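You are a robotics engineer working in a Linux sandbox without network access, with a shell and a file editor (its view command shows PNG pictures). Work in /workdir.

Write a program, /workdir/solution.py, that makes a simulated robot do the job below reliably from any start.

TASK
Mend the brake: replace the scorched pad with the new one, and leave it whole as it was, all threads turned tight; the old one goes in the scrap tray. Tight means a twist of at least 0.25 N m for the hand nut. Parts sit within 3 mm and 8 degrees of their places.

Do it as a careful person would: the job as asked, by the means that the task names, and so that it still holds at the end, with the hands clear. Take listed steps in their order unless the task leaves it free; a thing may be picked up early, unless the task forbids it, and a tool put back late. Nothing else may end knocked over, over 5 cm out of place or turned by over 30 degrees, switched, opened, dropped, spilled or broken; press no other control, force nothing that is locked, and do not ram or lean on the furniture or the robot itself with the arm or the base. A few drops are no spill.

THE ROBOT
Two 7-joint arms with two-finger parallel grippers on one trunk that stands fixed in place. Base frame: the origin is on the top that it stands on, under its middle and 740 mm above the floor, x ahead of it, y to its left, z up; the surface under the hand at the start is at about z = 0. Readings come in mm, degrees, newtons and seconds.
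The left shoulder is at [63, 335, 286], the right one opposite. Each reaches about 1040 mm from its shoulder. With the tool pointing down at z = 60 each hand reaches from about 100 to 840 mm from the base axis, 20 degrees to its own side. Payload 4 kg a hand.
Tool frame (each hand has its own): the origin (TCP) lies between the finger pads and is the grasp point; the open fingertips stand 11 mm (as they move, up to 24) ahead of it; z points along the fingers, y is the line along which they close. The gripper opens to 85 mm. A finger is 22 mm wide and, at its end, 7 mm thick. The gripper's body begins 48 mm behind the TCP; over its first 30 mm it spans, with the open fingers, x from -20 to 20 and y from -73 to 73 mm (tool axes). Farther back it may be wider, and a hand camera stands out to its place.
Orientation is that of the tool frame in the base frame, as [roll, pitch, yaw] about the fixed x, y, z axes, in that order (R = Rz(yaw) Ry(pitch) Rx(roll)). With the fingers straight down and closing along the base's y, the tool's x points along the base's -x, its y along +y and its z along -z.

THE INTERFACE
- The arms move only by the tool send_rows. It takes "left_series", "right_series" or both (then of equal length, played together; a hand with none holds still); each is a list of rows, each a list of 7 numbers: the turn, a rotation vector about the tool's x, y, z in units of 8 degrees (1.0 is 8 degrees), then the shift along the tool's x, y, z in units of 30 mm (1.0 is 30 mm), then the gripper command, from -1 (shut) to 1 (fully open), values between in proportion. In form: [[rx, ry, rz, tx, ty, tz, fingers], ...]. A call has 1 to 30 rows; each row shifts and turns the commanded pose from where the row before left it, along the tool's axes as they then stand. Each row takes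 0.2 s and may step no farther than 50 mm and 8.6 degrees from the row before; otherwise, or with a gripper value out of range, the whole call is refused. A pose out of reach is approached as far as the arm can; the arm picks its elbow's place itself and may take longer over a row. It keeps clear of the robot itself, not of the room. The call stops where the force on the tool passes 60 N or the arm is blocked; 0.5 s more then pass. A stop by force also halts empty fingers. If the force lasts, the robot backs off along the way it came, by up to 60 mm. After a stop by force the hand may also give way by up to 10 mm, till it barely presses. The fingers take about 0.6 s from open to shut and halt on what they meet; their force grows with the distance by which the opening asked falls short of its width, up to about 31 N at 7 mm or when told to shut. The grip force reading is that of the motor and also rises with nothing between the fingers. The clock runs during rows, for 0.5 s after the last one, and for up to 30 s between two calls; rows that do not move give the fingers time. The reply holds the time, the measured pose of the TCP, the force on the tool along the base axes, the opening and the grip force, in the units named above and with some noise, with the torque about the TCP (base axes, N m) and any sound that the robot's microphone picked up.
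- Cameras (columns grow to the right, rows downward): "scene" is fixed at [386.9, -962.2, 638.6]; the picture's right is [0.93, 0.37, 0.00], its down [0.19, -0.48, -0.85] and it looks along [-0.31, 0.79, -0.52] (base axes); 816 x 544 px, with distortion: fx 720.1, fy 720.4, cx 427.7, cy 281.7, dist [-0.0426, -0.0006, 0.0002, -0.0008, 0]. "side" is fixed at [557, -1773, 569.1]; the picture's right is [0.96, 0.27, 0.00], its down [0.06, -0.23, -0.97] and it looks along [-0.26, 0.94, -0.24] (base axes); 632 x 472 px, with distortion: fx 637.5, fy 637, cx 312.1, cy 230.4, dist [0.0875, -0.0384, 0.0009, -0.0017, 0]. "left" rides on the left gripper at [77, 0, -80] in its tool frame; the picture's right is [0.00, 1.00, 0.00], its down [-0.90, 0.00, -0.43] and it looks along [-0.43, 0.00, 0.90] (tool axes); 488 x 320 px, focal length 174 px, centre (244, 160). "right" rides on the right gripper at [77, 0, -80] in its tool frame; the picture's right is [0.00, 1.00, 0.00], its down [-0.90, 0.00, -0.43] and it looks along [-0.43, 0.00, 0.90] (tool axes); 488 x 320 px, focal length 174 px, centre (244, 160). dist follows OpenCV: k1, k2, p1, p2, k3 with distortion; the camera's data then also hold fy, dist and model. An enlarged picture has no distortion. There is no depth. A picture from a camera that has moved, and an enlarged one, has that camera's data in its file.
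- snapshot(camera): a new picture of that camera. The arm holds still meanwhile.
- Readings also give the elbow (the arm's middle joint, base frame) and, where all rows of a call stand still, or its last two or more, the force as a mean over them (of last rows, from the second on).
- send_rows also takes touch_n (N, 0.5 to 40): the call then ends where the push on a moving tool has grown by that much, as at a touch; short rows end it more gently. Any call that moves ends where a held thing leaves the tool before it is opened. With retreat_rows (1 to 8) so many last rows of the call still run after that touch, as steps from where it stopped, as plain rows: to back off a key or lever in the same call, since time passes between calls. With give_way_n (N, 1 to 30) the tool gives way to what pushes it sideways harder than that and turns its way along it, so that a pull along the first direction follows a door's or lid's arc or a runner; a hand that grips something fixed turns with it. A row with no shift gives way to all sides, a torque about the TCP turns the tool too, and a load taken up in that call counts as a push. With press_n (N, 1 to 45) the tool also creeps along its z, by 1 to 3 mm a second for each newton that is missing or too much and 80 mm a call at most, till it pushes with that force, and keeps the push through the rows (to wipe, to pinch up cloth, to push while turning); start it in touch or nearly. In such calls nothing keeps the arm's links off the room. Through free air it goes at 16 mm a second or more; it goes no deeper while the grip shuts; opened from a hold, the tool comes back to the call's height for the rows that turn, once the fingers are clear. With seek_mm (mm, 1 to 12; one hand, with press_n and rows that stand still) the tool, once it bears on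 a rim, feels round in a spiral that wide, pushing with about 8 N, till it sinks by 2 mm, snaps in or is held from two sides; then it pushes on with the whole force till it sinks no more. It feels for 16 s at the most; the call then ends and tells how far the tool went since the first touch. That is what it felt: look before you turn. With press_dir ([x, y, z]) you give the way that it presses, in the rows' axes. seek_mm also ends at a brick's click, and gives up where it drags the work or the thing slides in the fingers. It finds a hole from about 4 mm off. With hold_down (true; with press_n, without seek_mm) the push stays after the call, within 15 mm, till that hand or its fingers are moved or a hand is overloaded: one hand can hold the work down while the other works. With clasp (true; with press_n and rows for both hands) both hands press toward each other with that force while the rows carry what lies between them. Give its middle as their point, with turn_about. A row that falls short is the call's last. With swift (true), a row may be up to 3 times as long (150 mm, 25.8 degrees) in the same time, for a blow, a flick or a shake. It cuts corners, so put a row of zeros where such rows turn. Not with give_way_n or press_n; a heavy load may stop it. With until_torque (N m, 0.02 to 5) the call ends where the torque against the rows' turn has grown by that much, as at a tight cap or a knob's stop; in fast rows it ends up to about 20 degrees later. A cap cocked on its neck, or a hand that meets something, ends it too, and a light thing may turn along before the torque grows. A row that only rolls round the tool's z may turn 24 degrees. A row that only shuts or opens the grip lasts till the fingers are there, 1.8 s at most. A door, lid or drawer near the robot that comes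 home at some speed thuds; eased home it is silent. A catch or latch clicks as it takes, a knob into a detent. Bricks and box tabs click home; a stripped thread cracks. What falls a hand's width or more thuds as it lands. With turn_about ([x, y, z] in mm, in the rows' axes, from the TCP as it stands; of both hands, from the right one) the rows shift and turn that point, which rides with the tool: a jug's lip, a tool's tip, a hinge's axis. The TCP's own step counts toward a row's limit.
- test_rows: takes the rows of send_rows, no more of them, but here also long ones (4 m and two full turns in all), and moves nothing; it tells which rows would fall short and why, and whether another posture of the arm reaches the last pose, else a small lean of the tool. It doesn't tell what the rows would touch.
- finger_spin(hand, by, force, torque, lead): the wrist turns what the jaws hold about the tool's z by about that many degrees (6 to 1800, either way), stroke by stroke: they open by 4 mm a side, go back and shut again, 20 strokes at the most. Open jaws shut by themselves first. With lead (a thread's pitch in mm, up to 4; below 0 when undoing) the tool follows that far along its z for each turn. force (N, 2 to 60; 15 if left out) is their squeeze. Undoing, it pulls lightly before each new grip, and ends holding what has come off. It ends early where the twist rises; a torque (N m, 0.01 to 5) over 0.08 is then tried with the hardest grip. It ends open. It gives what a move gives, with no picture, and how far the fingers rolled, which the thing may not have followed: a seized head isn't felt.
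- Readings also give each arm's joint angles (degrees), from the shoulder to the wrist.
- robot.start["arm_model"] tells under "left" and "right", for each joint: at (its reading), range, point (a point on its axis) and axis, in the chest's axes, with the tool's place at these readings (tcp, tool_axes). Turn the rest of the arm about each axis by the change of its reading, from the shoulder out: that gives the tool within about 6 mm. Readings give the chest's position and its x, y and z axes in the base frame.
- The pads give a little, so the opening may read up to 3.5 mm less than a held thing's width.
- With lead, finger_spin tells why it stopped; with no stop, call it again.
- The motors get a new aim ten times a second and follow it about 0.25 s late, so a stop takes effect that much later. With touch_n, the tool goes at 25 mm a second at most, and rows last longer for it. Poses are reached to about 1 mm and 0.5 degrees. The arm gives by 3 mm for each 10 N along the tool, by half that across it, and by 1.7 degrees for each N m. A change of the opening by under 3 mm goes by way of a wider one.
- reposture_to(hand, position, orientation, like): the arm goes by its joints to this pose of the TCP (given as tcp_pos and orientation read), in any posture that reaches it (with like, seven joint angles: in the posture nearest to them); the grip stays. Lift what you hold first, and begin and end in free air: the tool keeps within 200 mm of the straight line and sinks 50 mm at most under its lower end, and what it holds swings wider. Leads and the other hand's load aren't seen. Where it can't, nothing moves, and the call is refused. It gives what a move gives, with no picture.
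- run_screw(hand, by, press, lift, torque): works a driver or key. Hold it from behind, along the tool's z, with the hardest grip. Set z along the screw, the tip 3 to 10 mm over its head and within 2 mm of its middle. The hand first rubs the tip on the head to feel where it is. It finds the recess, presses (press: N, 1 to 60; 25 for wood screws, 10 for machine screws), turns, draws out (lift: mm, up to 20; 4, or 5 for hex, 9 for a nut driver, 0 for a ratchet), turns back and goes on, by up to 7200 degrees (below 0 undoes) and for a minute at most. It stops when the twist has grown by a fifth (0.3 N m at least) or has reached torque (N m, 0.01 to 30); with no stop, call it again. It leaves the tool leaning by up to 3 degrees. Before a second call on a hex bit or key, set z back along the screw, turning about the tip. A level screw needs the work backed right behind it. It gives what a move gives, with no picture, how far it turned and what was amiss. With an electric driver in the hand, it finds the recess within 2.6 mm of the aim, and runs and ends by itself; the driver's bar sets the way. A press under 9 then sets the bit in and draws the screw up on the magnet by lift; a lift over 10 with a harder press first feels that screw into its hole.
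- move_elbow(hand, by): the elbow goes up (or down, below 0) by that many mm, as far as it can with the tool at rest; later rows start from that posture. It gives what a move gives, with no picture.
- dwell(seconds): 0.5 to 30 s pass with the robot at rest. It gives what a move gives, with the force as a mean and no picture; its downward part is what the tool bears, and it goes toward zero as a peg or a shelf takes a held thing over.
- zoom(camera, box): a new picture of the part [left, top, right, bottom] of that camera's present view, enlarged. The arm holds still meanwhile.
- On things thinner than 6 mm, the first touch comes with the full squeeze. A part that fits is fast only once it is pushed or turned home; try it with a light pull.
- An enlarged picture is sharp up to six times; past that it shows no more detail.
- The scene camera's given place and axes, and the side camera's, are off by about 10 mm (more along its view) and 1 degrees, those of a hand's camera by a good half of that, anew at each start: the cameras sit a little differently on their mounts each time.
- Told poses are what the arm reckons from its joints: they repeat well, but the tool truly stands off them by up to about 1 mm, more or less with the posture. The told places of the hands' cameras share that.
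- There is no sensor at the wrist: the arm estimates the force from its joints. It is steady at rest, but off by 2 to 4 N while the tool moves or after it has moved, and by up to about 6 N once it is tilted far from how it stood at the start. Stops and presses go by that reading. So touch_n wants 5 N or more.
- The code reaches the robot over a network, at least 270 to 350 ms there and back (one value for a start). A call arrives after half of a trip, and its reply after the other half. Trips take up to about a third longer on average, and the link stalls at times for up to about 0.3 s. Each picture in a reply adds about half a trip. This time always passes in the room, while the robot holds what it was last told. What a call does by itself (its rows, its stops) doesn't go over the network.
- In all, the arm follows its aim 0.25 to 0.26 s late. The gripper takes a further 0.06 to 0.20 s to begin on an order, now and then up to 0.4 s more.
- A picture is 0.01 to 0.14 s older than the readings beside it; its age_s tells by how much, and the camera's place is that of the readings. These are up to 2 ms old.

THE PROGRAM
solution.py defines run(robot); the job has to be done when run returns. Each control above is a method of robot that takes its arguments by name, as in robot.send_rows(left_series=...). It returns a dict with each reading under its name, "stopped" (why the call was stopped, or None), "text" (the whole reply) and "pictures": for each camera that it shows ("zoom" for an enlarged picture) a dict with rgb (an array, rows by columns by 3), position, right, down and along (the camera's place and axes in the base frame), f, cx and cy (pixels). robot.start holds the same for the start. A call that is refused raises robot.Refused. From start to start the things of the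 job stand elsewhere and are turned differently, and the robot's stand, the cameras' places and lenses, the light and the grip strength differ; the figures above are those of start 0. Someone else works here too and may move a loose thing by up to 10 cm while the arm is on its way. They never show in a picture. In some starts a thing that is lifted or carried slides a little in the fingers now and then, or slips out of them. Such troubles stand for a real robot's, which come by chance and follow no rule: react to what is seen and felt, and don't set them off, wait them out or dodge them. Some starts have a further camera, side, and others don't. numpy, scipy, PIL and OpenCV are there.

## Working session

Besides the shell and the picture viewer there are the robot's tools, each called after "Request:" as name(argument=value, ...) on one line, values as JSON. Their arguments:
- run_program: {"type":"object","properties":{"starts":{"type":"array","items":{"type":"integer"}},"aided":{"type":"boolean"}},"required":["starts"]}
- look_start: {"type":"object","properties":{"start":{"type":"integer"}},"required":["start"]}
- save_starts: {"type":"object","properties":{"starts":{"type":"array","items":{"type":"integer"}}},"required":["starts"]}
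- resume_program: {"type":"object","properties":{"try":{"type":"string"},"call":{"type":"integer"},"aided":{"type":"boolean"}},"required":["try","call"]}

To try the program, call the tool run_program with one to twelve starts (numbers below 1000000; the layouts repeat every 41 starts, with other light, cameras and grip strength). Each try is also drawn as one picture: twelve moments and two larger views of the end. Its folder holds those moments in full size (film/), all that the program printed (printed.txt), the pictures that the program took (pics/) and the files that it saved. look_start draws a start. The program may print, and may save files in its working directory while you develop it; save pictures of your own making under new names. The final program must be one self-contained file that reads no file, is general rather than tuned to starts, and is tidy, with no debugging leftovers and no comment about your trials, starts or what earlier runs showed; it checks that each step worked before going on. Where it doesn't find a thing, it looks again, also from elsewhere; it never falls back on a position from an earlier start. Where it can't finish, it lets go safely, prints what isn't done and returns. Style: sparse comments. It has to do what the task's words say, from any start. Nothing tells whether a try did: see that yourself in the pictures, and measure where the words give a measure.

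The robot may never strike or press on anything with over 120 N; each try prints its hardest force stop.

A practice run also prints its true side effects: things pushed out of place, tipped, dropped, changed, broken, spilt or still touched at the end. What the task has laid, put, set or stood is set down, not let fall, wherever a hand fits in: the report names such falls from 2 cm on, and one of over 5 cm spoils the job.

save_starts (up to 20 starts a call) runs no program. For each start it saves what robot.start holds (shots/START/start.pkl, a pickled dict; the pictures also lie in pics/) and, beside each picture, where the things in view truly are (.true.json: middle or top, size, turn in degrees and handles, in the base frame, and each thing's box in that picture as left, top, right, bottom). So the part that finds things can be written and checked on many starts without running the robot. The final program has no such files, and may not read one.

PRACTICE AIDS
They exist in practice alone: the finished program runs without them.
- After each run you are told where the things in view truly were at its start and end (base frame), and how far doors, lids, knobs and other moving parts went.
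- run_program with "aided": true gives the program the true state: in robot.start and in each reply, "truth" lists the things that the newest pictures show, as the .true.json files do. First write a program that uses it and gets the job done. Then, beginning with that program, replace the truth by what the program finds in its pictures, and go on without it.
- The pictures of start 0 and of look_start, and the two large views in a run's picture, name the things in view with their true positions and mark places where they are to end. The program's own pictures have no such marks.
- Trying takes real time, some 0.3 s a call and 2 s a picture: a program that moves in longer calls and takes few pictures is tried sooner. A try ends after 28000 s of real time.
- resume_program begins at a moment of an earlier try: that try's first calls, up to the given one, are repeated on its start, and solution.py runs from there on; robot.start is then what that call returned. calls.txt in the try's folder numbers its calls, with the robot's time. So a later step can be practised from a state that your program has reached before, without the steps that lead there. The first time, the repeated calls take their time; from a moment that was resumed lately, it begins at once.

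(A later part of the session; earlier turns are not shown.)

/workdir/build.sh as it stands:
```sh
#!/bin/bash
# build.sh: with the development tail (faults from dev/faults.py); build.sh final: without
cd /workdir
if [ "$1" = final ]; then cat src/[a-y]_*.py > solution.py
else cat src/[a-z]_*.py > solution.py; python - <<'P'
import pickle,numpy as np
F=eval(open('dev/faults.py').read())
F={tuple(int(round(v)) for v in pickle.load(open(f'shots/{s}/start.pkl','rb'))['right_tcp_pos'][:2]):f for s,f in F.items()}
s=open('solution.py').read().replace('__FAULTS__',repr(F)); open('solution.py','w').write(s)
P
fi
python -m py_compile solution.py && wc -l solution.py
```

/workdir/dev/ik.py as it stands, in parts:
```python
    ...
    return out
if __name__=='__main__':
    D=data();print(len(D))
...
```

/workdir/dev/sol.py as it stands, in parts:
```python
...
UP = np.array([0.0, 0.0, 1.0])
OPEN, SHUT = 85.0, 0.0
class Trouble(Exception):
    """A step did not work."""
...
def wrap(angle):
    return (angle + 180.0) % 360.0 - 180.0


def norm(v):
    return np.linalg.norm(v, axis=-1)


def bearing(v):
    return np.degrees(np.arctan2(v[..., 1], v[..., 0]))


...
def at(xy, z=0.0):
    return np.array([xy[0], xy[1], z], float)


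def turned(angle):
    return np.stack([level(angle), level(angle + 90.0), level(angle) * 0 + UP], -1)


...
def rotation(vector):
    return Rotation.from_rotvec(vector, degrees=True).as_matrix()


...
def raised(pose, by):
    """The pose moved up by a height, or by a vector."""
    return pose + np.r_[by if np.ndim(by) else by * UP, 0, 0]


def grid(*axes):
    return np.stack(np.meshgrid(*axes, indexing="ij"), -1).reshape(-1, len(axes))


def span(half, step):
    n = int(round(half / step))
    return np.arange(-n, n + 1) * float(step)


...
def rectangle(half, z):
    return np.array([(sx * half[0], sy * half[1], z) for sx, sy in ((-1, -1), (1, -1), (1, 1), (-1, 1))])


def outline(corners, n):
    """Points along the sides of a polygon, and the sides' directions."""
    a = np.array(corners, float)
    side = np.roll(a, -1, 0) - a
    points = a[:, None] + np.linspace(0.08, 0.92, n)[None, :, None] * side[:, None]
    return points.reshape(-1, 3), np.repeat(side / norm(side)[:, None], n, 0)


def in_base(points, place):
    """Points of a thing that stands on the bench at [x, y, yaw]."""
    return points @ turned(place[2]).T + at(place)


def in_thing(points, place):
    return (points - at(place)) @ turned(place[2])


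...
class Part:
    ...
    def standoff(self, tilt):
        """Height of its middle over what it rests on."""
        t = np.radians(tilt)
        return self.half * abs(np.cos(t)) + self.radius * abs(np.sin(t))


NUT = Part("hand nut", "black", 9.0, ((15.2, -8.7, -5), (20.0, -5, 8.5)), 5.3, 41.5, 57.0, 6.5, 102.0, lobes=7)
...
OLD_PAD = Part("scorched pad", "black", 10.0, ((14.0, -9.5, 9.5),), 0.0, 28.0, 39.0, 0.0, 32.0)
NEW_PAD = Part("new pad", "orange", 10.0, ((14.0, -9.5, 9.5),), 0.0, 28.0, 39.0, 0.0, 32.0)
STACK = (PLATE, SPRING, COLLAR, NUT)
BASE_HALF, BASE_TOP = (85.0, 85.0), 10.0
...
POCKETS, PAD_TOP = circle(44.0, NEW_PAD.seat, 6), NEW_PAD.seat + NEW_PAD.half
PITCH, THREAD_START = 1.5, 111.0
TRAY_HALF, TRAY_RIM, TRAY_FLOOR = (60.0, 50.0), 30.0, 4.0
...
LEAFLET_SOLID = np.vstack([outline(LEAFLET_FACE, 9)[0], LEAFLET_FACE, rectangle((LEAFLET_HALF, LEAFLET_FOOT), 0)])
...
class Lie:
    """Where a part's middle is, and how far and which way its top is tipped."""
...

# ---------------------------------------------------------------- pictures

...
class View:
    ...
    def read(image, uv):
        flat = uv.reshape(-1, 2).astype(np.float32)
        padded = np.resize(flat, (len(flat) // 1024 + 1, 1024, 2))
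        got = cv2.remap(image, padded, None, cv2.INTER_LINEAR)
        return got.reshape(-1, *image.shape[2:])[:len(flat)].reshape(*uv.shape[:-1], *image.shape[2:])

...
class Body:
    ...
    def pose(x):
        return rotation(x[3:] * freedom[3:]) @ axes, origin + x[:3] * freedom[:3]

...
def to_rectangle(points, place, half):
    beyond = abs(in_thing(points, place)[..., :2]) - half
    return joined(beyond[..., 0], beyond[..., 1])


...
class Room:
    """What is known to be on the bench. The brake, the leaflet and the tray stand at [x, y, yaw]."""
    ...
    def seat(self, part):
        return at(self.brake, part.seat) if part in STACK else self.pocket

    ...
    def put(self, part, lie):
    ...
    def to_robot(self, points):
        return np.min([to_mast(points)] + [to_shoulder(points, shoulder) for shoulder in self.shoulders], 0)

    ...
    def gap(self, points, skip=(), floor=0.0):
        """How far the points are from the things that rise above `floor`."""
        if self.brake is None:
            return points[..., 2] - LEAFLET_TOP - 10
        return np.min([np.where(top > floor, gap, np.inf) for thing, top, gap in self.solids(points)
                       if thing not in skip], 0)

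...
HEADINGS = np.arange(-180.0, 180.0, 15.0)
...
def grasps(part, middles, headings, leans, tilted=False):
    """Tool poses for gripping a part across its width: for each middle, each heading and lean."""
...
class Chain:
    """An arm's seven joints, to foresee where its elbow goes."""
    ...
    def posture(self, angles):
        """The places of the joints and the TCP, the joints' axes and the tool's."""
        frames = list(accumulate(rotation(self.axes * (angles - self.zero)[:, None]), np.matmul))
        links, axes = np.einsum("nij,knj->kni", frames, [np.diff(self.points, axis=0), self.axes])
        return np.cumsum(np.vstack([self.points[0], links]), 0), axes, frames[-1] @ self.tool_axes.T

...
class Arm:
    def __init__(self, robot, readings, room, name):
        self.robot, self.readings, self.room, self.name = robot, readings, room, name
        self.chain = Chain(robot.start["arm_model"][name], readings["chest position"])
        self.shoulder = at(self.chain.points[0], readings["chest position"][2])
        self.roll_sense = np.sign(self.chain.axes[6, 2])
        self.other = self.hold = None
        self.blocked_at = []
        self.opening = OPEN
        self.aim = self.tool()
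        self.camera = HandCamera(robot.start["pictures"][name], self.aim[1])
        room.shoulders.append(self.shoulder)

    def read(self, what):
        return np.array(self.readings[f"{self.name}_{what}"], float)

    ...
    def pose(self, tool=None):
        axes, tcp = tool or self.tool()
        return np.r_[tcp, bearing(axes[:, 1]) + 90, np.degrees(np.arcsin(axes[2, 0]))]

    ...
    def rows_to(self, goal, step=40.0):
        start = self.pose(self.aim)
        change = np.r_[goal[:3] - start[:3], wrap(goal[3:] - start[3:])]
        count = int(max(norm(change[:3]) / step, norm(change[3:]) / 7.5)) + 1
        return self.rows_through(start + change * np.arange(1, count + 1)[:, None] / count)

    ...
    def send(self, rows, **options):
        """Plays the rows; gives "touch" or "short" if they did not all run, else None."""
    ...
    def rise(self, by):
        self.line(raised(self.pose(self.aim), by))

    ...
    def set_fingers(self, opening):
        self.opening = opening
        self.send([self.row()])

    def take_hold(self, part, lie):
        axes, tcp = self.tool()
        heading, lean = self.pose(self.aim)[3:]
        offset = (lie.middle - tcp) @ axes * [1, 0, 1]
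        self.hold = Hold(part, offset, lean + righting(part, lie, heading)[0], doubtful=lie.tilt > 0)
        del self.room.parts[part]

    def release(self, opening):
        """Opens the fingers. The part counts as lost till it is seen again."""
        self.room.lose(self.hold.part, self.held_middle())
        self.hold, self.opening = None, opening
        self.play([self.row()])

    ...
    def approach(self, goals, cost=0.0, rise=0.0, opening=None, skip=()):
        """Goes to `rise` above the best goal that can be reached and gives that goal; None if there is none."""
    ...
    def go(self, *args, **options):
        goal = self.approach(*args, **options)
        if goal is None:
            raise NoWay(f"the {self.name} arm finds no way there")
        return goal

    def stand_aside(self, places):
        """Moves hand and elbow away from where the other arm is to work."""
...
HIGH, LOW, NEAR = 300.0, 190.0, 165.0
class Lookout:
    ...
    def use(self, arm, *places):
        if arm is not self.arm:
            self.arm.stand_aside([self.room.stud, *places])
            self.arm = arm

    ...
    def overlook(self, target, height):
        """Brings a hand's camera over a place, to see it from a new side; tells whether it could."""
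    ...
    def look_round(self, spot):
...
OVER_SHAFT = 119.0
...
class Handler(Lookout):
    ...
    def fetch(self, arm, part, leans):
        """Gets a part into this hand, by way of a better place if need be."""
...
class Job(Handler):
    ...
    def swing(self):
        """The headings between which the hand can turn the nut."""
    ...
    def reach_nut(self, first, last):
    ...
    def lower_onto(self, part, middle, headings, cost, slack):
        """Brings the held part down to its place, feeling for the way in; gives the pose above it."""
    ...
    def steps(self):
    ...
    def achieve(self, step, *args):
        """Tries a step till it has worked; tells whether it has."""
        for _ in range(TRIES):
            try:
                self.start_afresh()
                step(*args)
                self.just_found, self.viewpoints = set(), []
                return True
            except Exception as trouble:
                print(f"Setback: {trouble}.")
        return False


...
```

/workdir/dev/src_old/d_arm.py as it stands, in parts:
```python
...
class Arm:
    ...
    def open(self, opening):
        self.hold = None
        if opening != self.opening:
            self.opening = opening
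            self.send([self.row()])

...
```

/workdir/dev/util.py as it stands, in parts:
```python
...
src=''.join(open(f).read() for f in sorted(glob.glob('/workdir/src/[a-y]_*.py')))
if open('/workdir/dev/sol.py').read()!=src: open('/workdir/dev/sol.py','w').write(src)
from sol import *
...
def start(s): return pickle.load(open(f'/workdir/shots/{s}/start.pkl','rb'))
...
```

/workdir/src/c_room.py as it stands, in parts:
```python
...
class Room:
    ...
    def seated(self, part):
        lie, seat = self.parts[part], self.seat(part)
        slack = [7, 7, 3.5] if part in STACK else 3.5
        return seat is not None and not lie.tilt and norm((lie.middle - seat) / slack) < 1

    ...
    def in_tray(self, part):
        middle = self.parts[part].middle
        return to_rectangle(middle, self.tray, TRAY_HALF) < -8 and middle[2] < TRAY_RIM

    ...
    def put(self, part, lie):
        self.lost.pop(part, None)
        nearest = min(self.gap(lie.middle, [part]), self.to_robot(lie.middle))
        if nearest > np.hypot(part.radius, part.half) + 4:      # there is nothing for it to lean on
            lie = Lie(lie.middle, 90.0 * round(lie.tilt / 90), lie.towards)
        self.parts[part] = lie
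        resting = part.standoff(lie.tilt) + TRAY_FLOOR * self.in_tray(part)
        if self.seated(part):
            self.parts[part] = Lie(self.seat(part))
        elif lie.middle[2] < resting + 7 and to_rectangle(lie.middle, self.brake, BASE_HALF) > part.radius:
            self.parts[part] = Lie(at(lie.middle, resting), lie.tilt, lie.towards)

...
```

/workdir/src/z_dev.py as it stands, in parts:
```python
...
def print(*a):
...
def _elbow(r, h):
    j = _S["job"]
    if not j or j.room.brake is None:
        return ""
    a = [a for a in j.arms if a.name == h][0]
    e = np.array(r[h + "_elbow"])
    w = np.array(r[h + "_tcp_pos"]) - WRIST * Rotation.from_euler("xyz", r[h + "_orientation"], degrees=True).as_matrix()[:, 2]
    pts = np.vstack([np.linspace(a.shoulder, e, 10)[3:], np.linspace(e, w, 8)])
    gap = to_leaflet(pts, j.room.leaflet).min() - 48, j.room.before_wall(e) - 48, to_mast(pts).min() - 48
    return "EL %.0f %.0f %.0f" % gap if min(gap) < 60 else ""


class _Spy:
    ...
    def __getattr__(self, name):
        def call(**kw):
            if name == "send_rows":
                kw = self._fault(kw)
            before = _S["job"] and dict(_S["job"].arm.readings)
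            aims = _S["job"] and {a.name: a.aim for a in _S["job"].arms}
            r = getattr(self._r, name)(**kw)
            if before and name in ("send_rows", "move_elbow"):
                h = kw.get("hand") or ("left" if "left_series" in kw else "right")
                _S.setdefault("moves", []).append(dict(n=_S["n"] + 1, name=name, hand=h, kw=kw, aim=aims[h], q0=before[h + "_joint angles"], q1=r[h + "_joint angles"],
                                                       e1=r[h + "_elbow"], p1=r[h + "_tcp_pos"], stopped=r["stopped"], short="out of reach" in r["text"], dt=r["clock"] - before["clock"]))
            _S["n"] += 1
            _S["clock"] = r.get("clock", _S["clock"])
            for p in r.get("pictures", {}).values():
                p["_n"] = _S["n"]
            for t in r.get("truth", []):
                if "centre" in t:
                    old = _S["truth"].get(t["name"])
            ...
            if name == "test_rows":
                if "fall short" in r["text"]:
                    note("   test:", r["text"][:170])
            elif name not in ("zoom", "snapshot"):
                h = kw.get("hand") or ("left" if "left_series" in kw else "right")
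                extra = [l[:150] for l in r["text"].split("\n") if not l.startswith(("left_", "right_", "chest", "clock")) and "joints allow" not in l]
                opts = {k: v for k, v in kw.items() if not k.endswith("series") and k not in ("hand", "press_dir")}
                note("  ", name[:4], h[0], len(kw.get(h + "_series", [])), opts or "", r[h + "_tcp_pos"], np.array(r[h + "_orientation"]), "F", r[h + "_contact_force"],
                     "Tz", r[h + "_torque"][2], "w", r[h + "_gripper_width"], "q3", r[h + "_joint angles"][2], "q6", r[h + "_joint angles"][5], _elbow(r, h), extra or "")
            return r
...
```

```bash
cd /workdir && cat > dev/kin.py <<'P'
"""Planner feasibility on made-up layouts, with a kinematic stand-in for the robot and no vision."""
import sys; sys.path.insert(0,'/workdir/dev')
from util import *
import sol, io, contextlib, traceback
from multiprocessing import Pool
S0=start(0)
class Fake:
    class Refused(Exception): pass
    def __init__(s):
        s.start=S0; s.r={k:v for k,v in S0.items() if k!='pictures'}; s.r['stopped']=None; s.r['text']=''
        s.ch={n:Chain(S0['arm_model'][n],S0['chest position']) for n in('left','right')}
        s.q={n:np.array(S0[n+'_joint angles'],float) for n in s.ch}; s.width=None; s.rows=0
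    def ik(s,n,axes,tcp,up=False):
        ch,q=s.ch[n],s.q[n]
        for i in range(40 if up else 3):
            p,a,t=ch.posture(q)
            J=np.c_[np.cross(a,p[-1]-p[:-1])/1000,a]
            e=np.r_[(tcp-p[-1])/1000,Rotation.from_matrix(axes@t.T).as_rotvec()]
            d=J@np.linalg.solve(J.T@J+1e-4*np.eye(6),e)
            if up and i<37:
                N=np.linalg.svd(J.T)[2][-1]; g=np.r_[np.cross(a[:3],p[3]-p[:3])[:,2],0,0,0,0]@N
                d+=N*np.clip(g/600,-.12,.12)
            q=q+np.degrees(d)
        s.q[n]=q; s.r[n+'_joint angles']=q; s.r[n+'_elbow']=ch.posture(q)[0][3]
    def tool(s,n): return Rotation.from_euler('xyz',s.r[n+'_orientation'],degrees=True).as_matrix(),np.array(s.r[n+'_tcp_pos'],float)
    def send_rows(s,**k):
        n='left' if 'left_series' in k else 'right'; axes,tcp=s.job.arms[n=='right'].aim
        for row in np.array(k[n+'_series']):
            assert norm(row[:3]*8)<=(24 if abs(row[:2]).max()<1e-6 else 8.6) and norm(row[3:6]*30)<=50
            axes,tcp=axes@rotation(8*row[:3]),tcp+axes@(30*row[3:6]); s.ik(n,axes,tcp); s.rows+=1
        w=(row[6]+1)*42.5
        s.r[n+'_gripper_width']=w if w>1 else s.width
        s.r[n+'_tcp_pos']=tcp; s.r[n+'_orientation']=Rotation.from_matrix(axes).as_euler('xyz',degrees=True)
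        return dict(s.r)
    def move_elbow(s,hand,by): s.ik(hand,*s.tool(hand),True); return dict(s.r)
    def test_rows(s,**k): return dict(text='')
Arm.look=lambda s,*a:None
def feel_down(s,height,force=8,way=UP):
    extra={7:14.0,9:6.0}.get(force,0.0); pose=s.pose(s.aim)
    s.send(s.rows_to(raised(pose,(height+extra-pose[2])*way/way[2]),30)); return extra
Arm.feel_down=feel_down
class Sim(Job):
    def __init__(s,robot,L):
        super().__init__(robot); s.L=L; robot.job=s; s.true={NEW_PAD:Lie(at(L['pad'],10))}
    def survey(s):
        L,room=s.L,s.room; near=at(L['brake'])
        for arm in s.arms:
            _,y,_,h,_=arm.pose(); goals=grid(span(40,40),span(40,40),[0],span(20,20),[0])+[250,np.clip(y,-500,500),380,h,0]
            arm.approach(goals,norm(goals-goals.mean(0)))
        s.main=s.arm=max(s.arms,key=lambda a:norm(at(a.shoulder)-near)); s.main.other.stand_aside([near])
        if not s.look_round(near): raise Trouble('no look round')
        room.brake,room.leaflet,room.reach=L['brake'].copy(),L['leaflet'],L['reach']; room.parts={p:Lie(room.seat(p)) for p in STACK}
    def find_tray(s): s.room.tray=s.L['tray']
    def tray_in(s,v): return True
    def of_bench(s,v): return v
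    def find(s,part):
        lie=s.true.get(part) or Lie(s.room.lost[part])
        for _ in range(2):
            if not s.overlook(at(lie.middle,30),LOW): raise Trouble('cannot overlook '+part.name)
        s.room.put(part,lie); s.viewpoints=[]
    def sight(s,part,lie,half=12): s.room.put(part,lie); s.true[part]=s.room.parts[part]
    def centre_on_nut(s):
        goals=raised(grasps(NUT,[s.room.seat(NUT)],HEADINGS,[0.0]),45)
        for side in(90,-90): s.main.go(goals,abs(wrap(HEADINGS-bearing(s.room.stud-s.main.shoulder)-side)),opening=NUT.opening)
    def find_scorched_pad(s):
        room=s.room; s.use(s.main); s.overlook(at(room.brake,PAD_TOP),NEAR)
        pads=in_base(POCKETS,room.brake); k=s.L['k']
        room.pocket,room.sound_pads=pads[k],np.delete(pads,k,0); room.parts[OLD_PAD]=Lie(room.pocket)
    def grip(s,part,*a): s.robot.width=part.width; s.true.pop(part,None); super().grip(part,*a)
    def unscrew(s):
        lo,hi=s.swing(); s.L['swing']=hi-lo; s.reach_nut(lo,hi); s.robot.width=NUT.width; s.main.set_fingers(SHUT)
        s.main.take_hold(NUT,Lie(s.room.seat(NUT))); s.main.rise(OVER_SHAFT+9-102)
    def tighten(s):
        lo,hi=s.swing(); s.fetch(s.main,NUT,[0.0]); h=np.linspace(lo+30,hi,8)
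        s.lower_onto(NUT,at(s.room.brake,THREAD_START),h,hi-h,5); s.main.release(NUT.opening); s.room.put(NUT,Lie(s.room.seat(NUT))); s.main.rise(45)
def R(a): return turned(float(a))[:2,:2]
def layout(stand,seed):
    rng=np.random.default_rng(seed); yaw,x,y=stand
    brake=np.r_[-R(yaw)@[x,y],yaw]; B=lambda p,a=0:np.r_[brake[:2]+R(yaw)@p,yaw+a]
    room=Room(); room.shoulders=[np.array([60.,s*330,286]) for s in(1,-1)]; room.brake=brake
    for _ in range(3000):
        leaf=B([rng.uniform(-140,140),rng.uniform(210,350)],rng.uniform(-20,20)); room.leaflet=leaf; room.tray=None
        if room.to_robot(in_base(LEAFLET_SOLID,leaf)).min()<0: continue
        if rng.random()<.35: tray=B([300,60])
        else:
            a=rng.uniform(0,6.283); tray=B(rng.uniform(150,300)*np.array([np.cos(a),np.sin(a)]),rng.uniform(-180,180))
        pts=in_base(outline(rectangle(TRAY_HALF,15),9)[0],tray); own=in_thing(pts,brake)
        if room.gap(pts).min()<8 or room.to_robot(pts).min()<15 or own[:,1].min()<-200 or room.to_robot(at(tray,15))<40: continue
        room.tray=tray
        a=rng.uniform(0,6.283); pad=at(B(rng.uniform(120,340)*np.array([np.cos(a),np.sin(a)])),10); own=in_thing(pad,brake)
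        if room.gap(pad)<22 or room.to_robot(pad)<45 or not -190<own[1]<200 or to_rectangle(pad,tray,TRAY_HALF)<25 or norm(pad)>700: continue
        return dict(brake=brake,leaflet=leaf,tray=tray,pad=pad,k=rng.integers(6),reach=np.array([585,rng.uniform(360,480),585,230.]))
def one(a):
    L=layout(*a)
    if L is None: return a,None,[],0,None
    out=io.StringIO()
    with contextlib.redirect_stdout(out):
        f=Fake(); job=Sim(f,L); steps=job.steps()
        while steps and job.achieve(*steps[0][1:]): del steps[0]
    return a,steps[0][0] if steps else 'ok',list(dict.fromkeys(out.getvalue().replace('Setback: ','').split('\n')[:-1])),f.rows,L
sol.TRIES=4
if __name__=='__main__':
    stands=eval(sys.argv[1]); n=int(sys.argv[2]); off=int(sys.argv[3]) if len(sys.argv)>3 else 0
    res=[]
    with Pool(int(__import__('os').cpu_count())) as p:
        for a,r,msg,rows,L in p.imap(one,[(s,off+i+100*j) for j,s in enumerate(stands) for i in range(n)]):
            res.append(r)
            if r!='ok' or msg: print(a,r,msg,L and {k:np.round(L[k]) for k in('brake','tray','pad','k')},flush=True)
    print(res.count('ok'),'of',len([r for r in res if r]))
P
nproc; export OMP_NUM_THREADS=1 OPENBLAS_NUM_THREADS=1; time python dev/kin.py "[(-45,-350,50),(90,150,50)]" 2
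```

```text
2
4 of 4
real	0m20.530s
user	0m35.537s
sys	0m0.931s
```

```bash
cd /workdir && cp -r src src_037 && cat dev/ed.py | head -30 && python - <<'P'
p='src/c_room.py'; s=open(p).read()
old='''        nearest = min(self.gap(lie.middle, [part]), self.to_robot(lie.middle))
        if nearest > np.hypot(part.radius, part.half) + 4:      # there is nothing for it to lean on
            lie = Lie(lie.middle, 90.0 * round(lie.tilt / 90), lie.towards)
        self.parts[part] = lie
        resting = part.standoff(lie.tilt) + TRAY_FLOOR * self.in_tray(part)
        if self.seated(part):
            self.parts[part] = Lie(self.seat(part))
        elif lie.middle[2] < resting + 7 and to_rectangle(lie.middle, self.brake, BASE_HALF) > part.radius:
'''
new='''        alone = min(self.gap(lie.middle, [part]), self.to_robot(lie.middle)) > np.hypot(part.radius, part.half) + 4
        if alone:       # there is nothing for it to lean on
            lie = Lie(lie.middle, 90.0 * round(lie.tilt / 90), lie.towards)
        self.parts[part] = lie
        resting = part.standoff(lie.tilt) + TRAY_FLOOR * self.in_tray(part)
        if self.seated(part):
            self.parts[part] = Lie(self.seat(part))
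        elif alone or lie.middle[2] < resting + 7 and to_rectangle(lie.middle, self.brake, BASE_HALF) > part.radius:
'''
assert old in s; open(p,'w').write(s.replace(old,new))
P
./build.sh; export OMP_NUM_THREADS=1 OPENBLAS_NUM_THREADS=1
nohup python dev/kin.py "[(-135,x,50) for x in (150,200,250,300)]+[(90,x,50) for x in (-150,-200,200,250)]+[(90,x,100) for x in (150,-150,-200)]+[(-90,x,-150) for x in (0,100,-100,200,-200)]+[(-45,-250,100),(-45,-350,0),(-45,-400,50),(45,-200,50),(135,200,50),(45,200,50),(135,-200,50),(-45,200,50),(-135,-200,50)]" 8 > dev/kin1.txt 2>&1 &
```

```text
import glob
def sub(old,new,n=1):
    hits=[f for f in sorted(glob.glob('/workdir/src/*.py')) if old in open(f).read()]
    assert len(hits)==1,(hits,old)
    s=open(hits[0]).read(); assert s.count(old)==n,(s.count(old),old)
    open(hits[0],'w').write(s.replace(old,new))
def block(first,nxt,new):
    """replace from `first` up to (not including) `nxt`; nxt None = to the end of file"""
    hits=[f for f in sorted(glob.glob('/workdir/src/*.py')) if first in open(f).read()]
    assert len(hits)==1,(hits,first)
    s=open(hits[0]).read(); assert s.count(first)==1
    a=s.index(first); b=len(s) if nxt is None else s.index(nxt,a+1)
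    open(hits[0],'w').write(s[:a]+new+s[b:])
2153 solution.py
```

```bash
cd /workdir && cat src/b_vision.py
```

```text
# ---------------------------------------------------------------- pictures

HUES = {"red": (3, 11), "orange": (29, 9), "brass": (44, 9), "blue": (208, 20)}


class View:
    """One picture and the place of its camera."""

    def __init__(self, picture):
        self.rgb = np.asarray(picture["rgb"], np.float32) / 255
        self.eye = np.array(picture["position"], float)
        self.axes = np.array([picture[k] for k in ("right", "down", "along")], float).T
        self.f = np.array([picture["f"], picture.get("fy", picture["f"])], float)
        self.centre = np.array([picture["cx"], picture["cy"]], float) - 0.5
        self.dist = picture.get("dist")
        self.fixed = True
        self.tone = cv2.GaussianBlur(np.log(self.rgb + 0.06), (0, 0), 0.9)
        self.free = np.ones(self.rgb.shape[:2], np.float32)
        self.grey = self.own_grey()
        self.maps = {}

    def own_grey(self):
        top = self.rgb.max(2)
        dull = (top - self.rgb.min(2) < 0.3 * top) & (top > 0.15) & (self.free > 0)
        return np.median(self.rgb[dull], 0) if dull.sum() > 500 else np.full(3, 0.4)

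    def project(self, points):
        d = (points - self.eye) @ self.axes
        xy = d[..., :2] / np.maximum(d[..., 2:], 1.0)
        if self.dist is not None:
            r2 = np.minimum((xy ** 2).sum(-1, keepdims=True), 1.5)
            xy = xy * (1 + self.dist[0] * r2 + self.dist[1] * r2 ** 2)
        return np.clip(xy * self.f + self.centre, -9e3, 9e3)

    def scale(self, point):
        return self.f[0] / max((point - self.eye) @ self.axes[:, 2], 30.0)

    def hide(self, solid):
        solid = solid[(solid - self.eye) @ self.axes[:, 2] > 10]
        if len(solid) > 2:
            cv2.fillConvexPoly(self.free, cv2.convexHull(np.round(self.project(solid)).astype(np.int32)), 0)

    @staticmethod
    def read(image, uv):
        flat = uv.reshape(-1, 2).astype(np.float32)
        padded = np.resize(flat, (len(flat) // 1024 + 1, 1024, 2))
        got = cv2.remap(image, padded, None, cv2.INTER_LINEAR)
        return got.reshape(-1, *image.shape[2:])[:len(flat)].reshape(*uv.shape[:-1], *image.shape[2:])

    def tint(self, colour):
        """How much each pixel is of this colour, from 0 to 1."""
        if colour not in self.maps:
            rgb = cv2.GaussianBlur(self.rgb, (0, 0), 0.7) * (self.grey.mean() / self.grey) ** 0.5
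            hue, sat, val = cv2.split(cv2.cvtColor(rgb.astype(np.float32), cv2.COLOR_RGB2HSV))
            val = val / self.grey.mean()
            if colour == "black":
                factors = [(0.85 - val) / 0.5, (0.65 - sat) / 0.15]
            elif colour == "steel":
                factors = [(val - 0.35) / 0.2, (0.4 - sat) / 0.1]
            else:
                middle, half = HUES[colour]
                factors = [(half + 4 - abs(wrap(hue - middle))) / 6, (sat - 0.3) / 0.15, (val - 0.1) / 0.1]
            self.maps[colour] = np.clip(factors, 0, 1).prod(0).astype(np.float32)
        return self.maps[colour] * self.free

    def share(self, colour, points):
        """The share of this colour among the points in sight."""
        uv = self.project(points)
        return self.read(self.tint(colour), uv).mean(-1) / np.maximum(self.read(self.free, uv).mean(-1), 0.4)

    def edge(self, uv, along, blur):
        """How clearly an edge runs this way through each pixel, from 0 to 1."""
        key = round(float(blur), 1)
        if key not in self.maps:
            tone = cv2.GaussianBlur(self.tone, (0, 0), key)
            gx, gy = (cv2.Sobel(tone, -1, *d, scale=np.hypot(key, 1.2) / 8) for d in ((1, 0), (0, 1)))
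            self.maps[key] = np.dstack([(gx * gx).sum(2), (gx * gy).sum(2), (gy * gy).sum(2)])
        tx, ty = np.moveaxis(along, -1, 0) / (norm(along) + 1e-6)
        xx, xy, yy = np.moveaxis(self.read(self.maps[key], uv), -1, 0)
        across = xx * ty ** 2 - 2 * xy * tx * ty + yy * tx ** 2
        match = np.maximum(2 * across - xx - yy, 0) / (xx + yy + 1e-6)
        strength = np.sqrt(xx + yy)
        return match ** 2 * strength / (strength + 0.08)

    def mean_in_sight(self, values, uv, weights):
        seen = self.read(self.free, uv) * weights
        return (values * seen).sum(-1) / np.maximum(seen.sum(-1), 0.6 * weights.sum(-1) + 1e-6)

    def contour(self, points, tangents, blur):
        """How well edges run through the points, from 0 to 1."""
        uv = self.project(points)
        along = self.project(points + tangents) - uv
        return self.mean_in_sight(self.edge(uv, along, blur), uv, norm(along))

    def silhouette(self, points):
        """How much of the points' outline has an edge within 2 mm of it, from 0 to 1."""
        hull = cv2.convexHull(self.project(points).astype(np.float32))[:, 0]
        hull = np.vstack([hull, hull[0]])
        way = np.r_[0, np.cumsum(norm(np.diff(hull, axis=0)))]
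        uv = np.stack([np.interp(np.arange(60) * way[-1] / 60, way, c) for c in hull.T], 1)
        along = np.roll(uv, -1, 0) - np.roll(uv, 1, 0)
        normal = along[:, ::-1] * [1, -1] / (norm(along)[:, None] + 1e-6)
        comb = uv + span(2, 0.4)[:, None, None] * self.scale(points.mean(0)) * normal
        return self.mean_in_sight(np.clip(self.edge(comb, along, 0.8).max(0) / 0.25 - 0.8, 0, 1), uv, np.ones(60))


class Body:
    """The edges of a thing made of upright barrels (radius, bottom, top, x, y, lobes), bores and lines."""

    def __init__(self, barrels=(), bores=(), lines=()):
        self.barrels = [(*barrel, 0, 0, 0)[:6] for barrel in barrels]
        points, tangents = [p for p, _ in lines], [t for _, t in lines]
        rims = [(r, z, x, y, lobes) for r, z0, z1, x, y, lobes in self.barrels for z in (z0, z1)]
        for r, z, x, y, lobes in rims + [(r, z, 0, 0, 0) for r, z in bores]:
            n = int(20 + r * 1.6)
            wave = bool(lobes) * np.cos(lobes * np.arange(n) * 2 * np.pi / n)
            ring = circle(1.0, 0.0, n) * (r + wave)[:, None] + [x, y, z]
            along = np.roll(ring, -1, 0) - np.roll(ring, 1, 0)
            points.append(ring)
            tangents.append(along / norm(along)[:, None])
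        self.points, self.tangents = np.vstack(points), np.vstack(tangents)

    def in_sight(self, points, eye):
        ray = eye - points
        rise = np.where(abs(ray[:, 2]) < 1e-3, 1e-3, ray[:, 2])
        seen = np.ones(len(points), bool)
        for r, z0, z1, x, y, lobes in self.barrels:
            t0, t1 = np.sort([(z - points[:, 2]) / rise for z in (z0 + 0.3, z1 - 0.3)], 0).clip(0, 1)
            off = points[:, :2] - [x, y]
            t = np.clip(-(off * ray[:, :2]).sum(1) / ((ray[:, :2] ** 2).sum(1) + 1e-6), t0, t1)
            seen &= (t1 <= t0) | (norm(off + t[:, None] * ray[:, :2]) > r - (1.3 if lobes else 0.2))
        return seen

    def edges(self, view, axes, origin):
        """The edges that the view can see, in the body's own frame."""
        eye = (view.eye - origin) @ axes
        points, tangents = [self.points], [self.tangents]
        for r, z0, z1, x, y, lobes in self.barrels:
            away = np.hypot(eye[0] - x, eye[1] - y)
            if z1 - z0 > 8 and away > 1.5 * r and not lobes:
                for sign in (-1, 1):
                    foot = r * level(bearing(eye[:2] - [x, y]) + sign * np.degrees(np.arccos(r / away)))
                    heights = np.arange(z0 + 2, z1 - 1, 2.0)
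                    points.append(foot + [x, y, 0] + heights[:, None] * UP)
                    tangents.append(np.tile(UP, (len(heights), 1)))
        points, tangents = np.vstack(points), np.vstack(tangents)
        seen = self.in_sight(points, eye)
        return points[seen], tangents[seen]


def body_of(part):
    barrels = [(r, z0, z1, 0, 0, part.lobes * (r == part.radius)) for r, z0, z1 in part.barrels]
    return Body(barrels, [(part.bore, z) for z in (barrels[0][1], barrels[-1][2]) if part.bore])


def finger_edges(opening):
    """The light side faces of the finger pads and the far edges of their inner faces, in the tool frame."""
    tip, lines = tip_ahead(opening), []
    for s in (-1, 1):
        inner, outer = s * (opening / 2 + 1.3), s * (opening / 2 + 6.45)
        lines.append(outline([(11, inner, tip - 5.6), (11, outer, tip - 5.6),
                              (11, outer, tip - 39.6), (11, inner, tip - 39.6)], 10))
        lines.append((grid([-11], [s * (opening / 2 + 0.8)], tip - np.linspace(8, 30, 8)), np.tile(UP, (8, 1))))
    return Body(lines=lines)


WHOLE_BRAKE = Body([DISC] + [(r, z0 + part.seat, z1 + part.seat) for part in STACK for r, z0, z1 in part.barrels],
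                   [(NUT.bore, NUT.seat + NUT.half)], [outline(rectangle(BASE_HALF, BASE_TOP - 0.5), 22)])
OPEN_BRAKE = Body([DISC, *SHAFT] + [(NEW_PAD.radius, z - 2, PAD_TOP - 0.5, x, y) for x, y, z in POCKETS])
TRAY = Body(lines=[outline(rectangle(TRAY_HALF, TRAY_RIM), 16)])
LEAFLET = Body(lines=[outline(LEAFLET_FACE, 40)])


# ---------------------------------------------------------------- matching edges

def search(views, body, turns, origins, step):
    """How well the body's edges show, for each turn and each origin."""
    scores, centre = np.zeros((len(turns), len(origins))), origins.mean(0)
    for view in views:
        blur = np.clip(0.5 * step * view.scale(centre), 0.8, 6)
        for score, axes in zip(scores, turns):
            points, tangents = body.edges(view, axes, centre)
            some = slice(None, None, len(points) // 140 + 1)
            score += view.contour(points[some] @ axes.T + origins[:, None], tangents[some] @ axes.T, blur)
    return scores / len(views)


def best_pose(views, body, turns, origins, step):
    turn, origin = divmod(search(views, body, turns, origins, step).argmax(), len(origins))
    return turns[turn], origins[origin]


def trace(view, body, axes, origin, reach):
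    """Pairs the body's edge points with the picture's edges up to `reach` pixels off."""
    points, tangents = body.edges(view, axes, origin)
    uv = view.project(points @ axes.T + origin)
    t = view.project((points + tangents) @ axes.T + origin) - uv
    normal = t[:, ::-1] * [1, -1] / (norm(t)[:, None] + 1e-9)
    steps = span(reach + 1.5, 0.5)
    comb = uv[:, None] + steps[None, :, None] * normal[:, None]
    keep = view.read(view.free, comb).min(1) > 0.9
    points, uv, normal, comb = points[keep], uv[keep], normal[keep], comb[keep]
    profile = view.read(view.tone, comb)
    slope, steps = norm(profile[:, 4:] - profile[:, :-4]), steps[3:-3]
    a, b, c = slope[:, :-2], slope[:, 1:-1], slope[:, 2:]
    peak = np.where((b >= a) & (b > c), b / (b + 0.15), 0) * np.exp(-(steps / reach) ** 2)
    rows, best = np.arange(len(uv)), peak.argmax(1)
    a, b, c = a[rows, best], b[rows, best], c[rows, best]
    off = steps[best] + np.clip(0.25 * (a - c) / np.minimum(a - 2 * b + c, -1e-6), -0.5, 0.5)
    weight = np.where((peak[rows, best] > 0) & (b > 0.03), b / (b + 0.1), 0)
    return points, uv + off[:, None] * normal, normal, weight


FLAT, TUMBLING = np.array([10, 10, 0, 0, 0, 10]), np.array([10, 10, 10, 20, 20, 20])


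def fit(views, body, axes, origin, freedom, reaches=(7, 4, 2.5, 2.5)):
    """Draws a pose onto the edges, within a freedom of shift and turn; gives it and the share of edges met."""
    def pose(x):
        return rotation(x[3:] * freedom[3:]) @ axes, origin + x[:3] * freedom[:3]

    def misfits(x):
        turn, place = pose(x)
        return np.concatenate([((view.project(points @ turn.T + place) - target) * normal).sum(1) * weight
                               for view, (points, target, normal, weight) in zip(views, traced)] + [0.5 * x])

    x = np.zeros(6)
    for reach in reaches:
        traced = [trace(view, body, *pose(x), reach) for view in views]
        x = least_squares(misfits, x, loss="cauchy", f_scale=reach / 5, max_nfev=20).x
    weights = np.concatenate([pairs[3] for pairs in traced])
    met = abs(misfits(x)[:-6]) < 1.3 * weights
    return (*pose(x), met.sum() / max(len(met), 30 * len(views)))


def align(view, body, near, half, step, yaws):
    """The [x, y, yaw] of a body that stands on the bench, and the share of edges met."""
    pose = best_pose([view], body, turned(yaws), square(half, step) + at(near), step)
    axes, origin, met = fit([view], body, *pose, FLAT)
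    return at(origin, bearing(axes[:, 0])), met


class HandCamera:
    """A hand's camera, with its true place in the tool frame."""

    def __init__(self, picture, tcp):
        self.axes, self.eye, self.greys = HAND_CAMERA_AXES, HAND_CAMERA, []
        self.f, self.size = picture["f"], np.array(np.shape(picture["rgb"])[1::-1])
        self.shift = tcp - self.told_tool(View(picture))[1]

    @staticmethod
    def told_tool(view):
        axes = view.axes @ HAND_CAMERA_AXES.T
        return axes, view.eye - axes @ HAND_CAMERA

    def view(self, picture, opening):
        view = View(picture)
        axes, tcp = self.told_tool(view)
        view.axes, view.eye, view.fixed = axes @ self.axes, tcp + self.shift + axes @ self.eye, False
        for solid in finger_solids(opening):
            view.hide(solid @ axes.T + tcp + self.shift)
        if picture["f"] < 1.01 * self.f or not self.greys:
            self.greys.append(view.own_grey())
        view.grey = np.median(self.greys, 0)
        return view

    def box(self, point, radius):
        """The part of the picture that shows what lies within `radius` of a point in the tool frame."""
        d = (point - self.eye) @ self.axes
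        scale = self.f / max(d[2], 30.0)
        half = self.size / 2 * np.clip(2 * radius * scale / self.size[1], 1 / 6, 1)
        middle = np.clip(self.size / 2 + d[:2] * scale, half, self.size - half)
        return [int(v) for v in np.r_[middle - half, middle + half]]

    def calibrate(self, picture, opening):
        """Finds the camera's place from where it sees the fingers."""
        view, body = View(picture), finger_edges(opening)
        axes, tcp = self.told_tool(view)
        for half, step in ((18, 1.5), (3, 0.6)):
            shifts = square(half, step, span(1.2 * half, 2 * step)) @ view.axes.T
            tcp = best_pose([view], body, [axes], tcp + shifts, step)[1]
        axes, tcp, met = fit([view], body, axes, tcp, np.array([9, 9, 9, 0.3, 0.3, 0.3]), (7, 5, 3, 2.5))
        if met > 0.6:
            self.axes, self.eye = axes.T @ view.axes, axes.T @ (view.eye - tcp)


# ---------------------------------------------------------------- finding things

def patch(radius, z):
    return np.vstack([circle(radius, z, 8), circle(radius / 2, z, 4)])


def core(part):
    """Points inside a part's widest barrel."""
    radius, bottom, top = max(part.barrels)
    return circle((radius + part.bore) / 2, (bottom + top) / 2, 10)


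def brake_look(view, spots):
    def share(colour, points):
        return view.share(colour, spots[:, None] + points)
    blue = share("blue", circle(66, 19, 24)) - share("blue", np.vstack([circle(100, 5, 12), circle(25, 47, 6)]))
    stack = sum(share(part.colour, circle(part.radius * 0.8, part.seat, 6)) for part in STACK[1:])
    return np.maximum(blue, 0) * (1 + stack) / 2


def tray_look(view, spots):
    inside, around = (view.share("red", spots[:, None] + points) for points in (patch(42, 20), circle(92, 20, 12)))
    return np.maximum(inside - around, 0) ** 2


def part_look(part):
    def look(view, spots):
        middles = spots[:, None] + part.half * UP
        if part is PLATE:
            rim = circle(part.radius, part.barrels[0][2], 24)
            return view.contour(middles + rim, np.cross(UP, rim) / part.radius, 1.5) ** 2
        sectors = view.share(part.colour, middles[:, None] + circle(part.radius + 18, 0, 12).reshape(6, 2, 3))
        return np.maximum(view.share(part.colour, middles + core(part)) - np.sort(sectors)[:, -2], 0)
    return look


def vote(views, look, likely=None, count=1):
    """Bench places where the views, each within its own error, agree on a thing; the best first."""
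    xs, ys = np.arange(-300.0, 760, 6), span(800, 6)
    spots = grid(xs, ys, [0.0])
    total = np.zeros((len(xs), len(ys)))
    for view in views:
        score = look(view, spots).reshape(total.shape)
        slack, trust, peak = (13, 0.6, 0.05) if view.fixed else (5, 1.0, 0.3)
        total += trust * (ndimage.maximum_filter(score, slack) + peak * score)
    total = ndimage.gaussian_filter(total, 0.8).ravel() * (likely(spots) if likely else 1)
    found = []
    while len(found) < count and total.max() > 0.12:
        found.append(spots[total.argmax()])
        total[norm(spots - found[-1]) < 70] = 0
    return found


def find_leaflet(views, brake):
    """The leaflet's [x, y, yaw], by its white face and its rim, and the share of the rim that shows there."""
    rim, along = outline(LEAFLET_FACE, 9)
    normal = np.cross(LEAFLET_FACE[1] - LEAFLET_FACE[0], LEAFLET_FACE[3] - LEAFLET_FACE[0])
    inward = np.cross(normal / norm(normal), along)
    close = [view for view in views if not view.fixed]
    pales = [np.log(cv2.GaussianBlur(cv2.dilate(view.rgb.min(2), np.ones((3, 3))), (0, 0), 1) + 0.06) for view in views]

    def placed(points, places):
        return points @ turned(places[:, 2]).transpose(0, 2, 1) + (places * [1, 1, 0])[:, None]

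    def paleness(places, margin):
        total, borders = 0, [placed(rim + s * margin * inward, places) for s in (1, -1)]
        for view, pale in zip(views, pales):
            inner, outer = map(view.project, borders)
            face = view.read(pale, inner)
            step = np.clip(face - view.read(pale, outer), -0.15, 0.4)
            step *= np.where(step > 0, np.clip((face - np.percentile(pale, 97) + 0.5) / 0.3, 0, 1), 1)
            total += (step * view.read(view.free, inner) * view.read(view.free, outer)).mean(1)
        return total

    def edginess(places, blur):
        total, points, ahead = 0, placed(rim, places), placed(rim + along, places)
        for view in close:
            uv = view.project(points)
            total += (view.edge(uv, view.project(ahead) - uv, blur) * view.read(view.free, uv)).mean(1)
        return total

    def best(places, score, count):
        scores = np.concatenate([score(some) for some in np.array_split(places, len(places) // 4000 + 1)])
        return places[np.argsort(-scores)[:count]]

    def around(places, *extent):
        return np.unique((places[:, None] + square(*extent)).reshape(-1, 3), axis=0)

    places = square(480, 24, np.arange(0.0, 360, 6))
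    places = places[(places * level(places[:, 2] + 90)).sum(1) > 130] + at(brake).round()
    places = best(places, lambda some: paleness(some, 24), 400)
    places = best(around(places, 16, 8, span(4, 2)), lambda some: paleness(some, 14) + edginess(some, 2.0), 30)
    place, = best(around(places, 6, 2, span(1, 0.5)), lambda some: paleness(some, 9) + 2 * edginess(some, 0.8), 1)
    axes, origin, met = fit(close, LEAFLET, turned(place[2]), at(place), np.array([5, 5, 0, 0, 0, 2]), (3, 2))
    return at(origin, bearing(axes[:, 0])), met


def bench_reach(views, brake, side, known):
    """How far the bench is seen to go on from the brake, to one side, beyond the points known to be on it."""
    out, across = level(brake[2] + side), level(brake[2] + side + 90)
    known = known - at(brake)
    offsets = np.arange((known @ out).max(), (known @ out).max() + 450, 6)
    along = np.linspace(max((known @ across).min(), -350), min((known @ across).max(), 350), 50)
    lines = at(brake) + offsets[:, None, None] * out + along[:, None] * across
    in_sight, edge = np.zeros((2, len(offsets)), bool)
    for view in views:
        inner, outer = (view.project(lines + s * out) for s in (-10, 10))
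        seen = view.read(view.free, inner) * view.read(view.free, outer) > 0.99
        steps = view.read(view.tone, inner) - view.read(view.tone, outer)
        for i in np.flatnonzero(seen.sum(1) >= 20):
            in_sight[i] = True
            edge[i] |= norm(np.median(steps[i, seen[i]], 0)) > 0.2
    return offsets[np.argmax(np.r_[(edge | ~in_sight)[:-1], True])]


def measure_tray(view, near):
    """The tray's [x, y, yaw], and how well it shows there."""
    place, met = align(view, TRAY, near, 24, 4, np.arange(0.0, 180, 5))
    return place, met * view.share("red", in_base(TRAY.points * [0.88, 0.88, 1], place)) ** 3


def colour_shares(views, part, colour, axes, middles):
    return [view.share(colour, middles[..., None, :] + core(part) @ axes.T) for view in views]


def best_fits(views, part, turns, middles, step, freedom, count):
    """The best of these poses of a part, made exact."""
    body = body_of(part)
    tinted = [0.2 + np.mean(colour_shares(views, part, part.colour, axes, middles), 0) for axes in turns]
    scores = search(views, body, turns, middles, step) * tinted
    spins = turned(np.arange(max(part.lobes, 1)) * 360.0 / max(part.lobes, 1) ** 2)
    for turn in np.argsort(-scores.max(1))[:count]:
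        axes, middle, _ = fit(views, body, turns[turn], middles[scores[turn].argmax()], freedom, (7, 4))
        axes, middle = best_pose(views, body, axes @ spins, middle + square(4, 1), 1)
        yield fit(views, body, axes, middle, freedom, (4, 2.5, 2.5))[:2]


def evidence(view, part, axes, middle):
    """How well a view, within its own error, shows a part's edges and its outline."""
    body, middles = body_of(part), middle + square(1.5, 0.5) @ view.axes.T
    scores = search([view], body, [axes], middles, 0)[0]
    return scores.max(), view.silhouette(body.points @ axes.T + middles[scores.argmax()])


def measure_shifted(view, part, lie, half):
    """The lie of a part that has at most been shifted by `half`; None if it is not there."""
    (axes, middle), = best_fits([view], part, [lie.axes], square(half, 2) + lie.middle, 2, FLAT, 1)
    colours = [part.colour] + ["steel"] * (part.colour == "black")      # black glares from straight above
    tinted = max(colour_shares([view], part, colour, axes, middle)[0] for colour in colours)
    if evidence(view, part, axes, middle)[0] * min(tinted / 0.3, 1) > 0.42:
        return Lie(middle, lie.tilt, lie.towards)
    return None


def boss_on_top(views, middle):
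    """Whether a nut that lies flat shows the ring of its boss, as it does when upside down."""
    ring = circle(NUT.barrels[0][0], NUT.half, 40)
    points = (middle + square(1.5, 0.5, span(4, 1)))[:, None] + ring
    return np.mean([view.contour(points, np.cross(UP, ring) / 15, 0.8).max() for view in views]) > 0.39


def measure_tumbled(views, part, middles):
    """The lies, of any tilt and near these middles, in which all views show a part; the likeliest first."""
    steepest = 20 if part is PLATE else 90 if part.reversible else 180
    turns = [tipped(tilt, towards) for tilt in np.linspace(0, steepest, max(steepest // 22, 2) + 1)
             for towards in np.linspace(0, 360, int(1 + 16 * np.sin(np.radians(tilt)) ** 0.7), endpoint=False)]
    if part is not PLATE:
        ball = np.vstack([core(part), core(part)[:, ::-1]]) * 0.8
        filled = np.prod([0.1 + view.share(part.colour, middles[:, None] + ball) for view in views], 0)
        middles = middles[np.argsort(-filled)[:900]]
    found = []
    for axes, middle in best_fits(views, part, turns, middles, 4.0, TUMBLING, 10):
        edges, outlines = np.transpose([evidence(view, part, axes, middle) for view in views])
        tinted = max(colour_shares(views, part, part.colour, axes, middle))
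        wrong_side_up = part is NUT and abs(axes[2, 2]) > 0.8 and boss_on_top(views, middle) != (axes[2, 2] < 0)
        if edges.min() > 0.33 and outlines.min() > 0.8 and tinted > 0.3 and not wrong_side_up:
            axis = axes[:, 2] * (-1 if part.reversible and axes[2, 2] < 0 else 1)
            tilt = np.degrees(np.arccos(np.clip(axis[2], -1, 1)))
            lie = Lie(middle, tilt, bearing(axis)) if tilt > (4 if part is PLATE else 14) else Lie(middle)
            found.append((edges.mean() + outlines.mean() - 0.1 * abs(np.sin(np.radians(2 * tilt))), lie))
    return [lie for _, lie in sorted(found, key=lambda entry: -entry[0])]
```

```bash
cd /workdir; pgrep -fa kin.py | head -3; cat dev/kin1.txt | cut -c1-330; wc -l solution.py; grep -c "alone" solution.py
```

```text
((90, -150, 50), 404) ok ['the right arm finds no way there.'] {'brake': array([ 50., 150.,  90.]), 'tray': array([-10., 450.,  90.]), 'pad': array([235., 394.,  10.]), 'k': np.int64(0)}
((90, -200, 50), 500) put it in the scrap tray ['the scorched pad is out of reach.'] {'brake': array([ 50., 200.,  90.]), 'tray': array([152., 464., -73.]), 'pad': array([  41., -106.,   10.]), 'k': np.int64(0)}
2153 solution.py
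3
```

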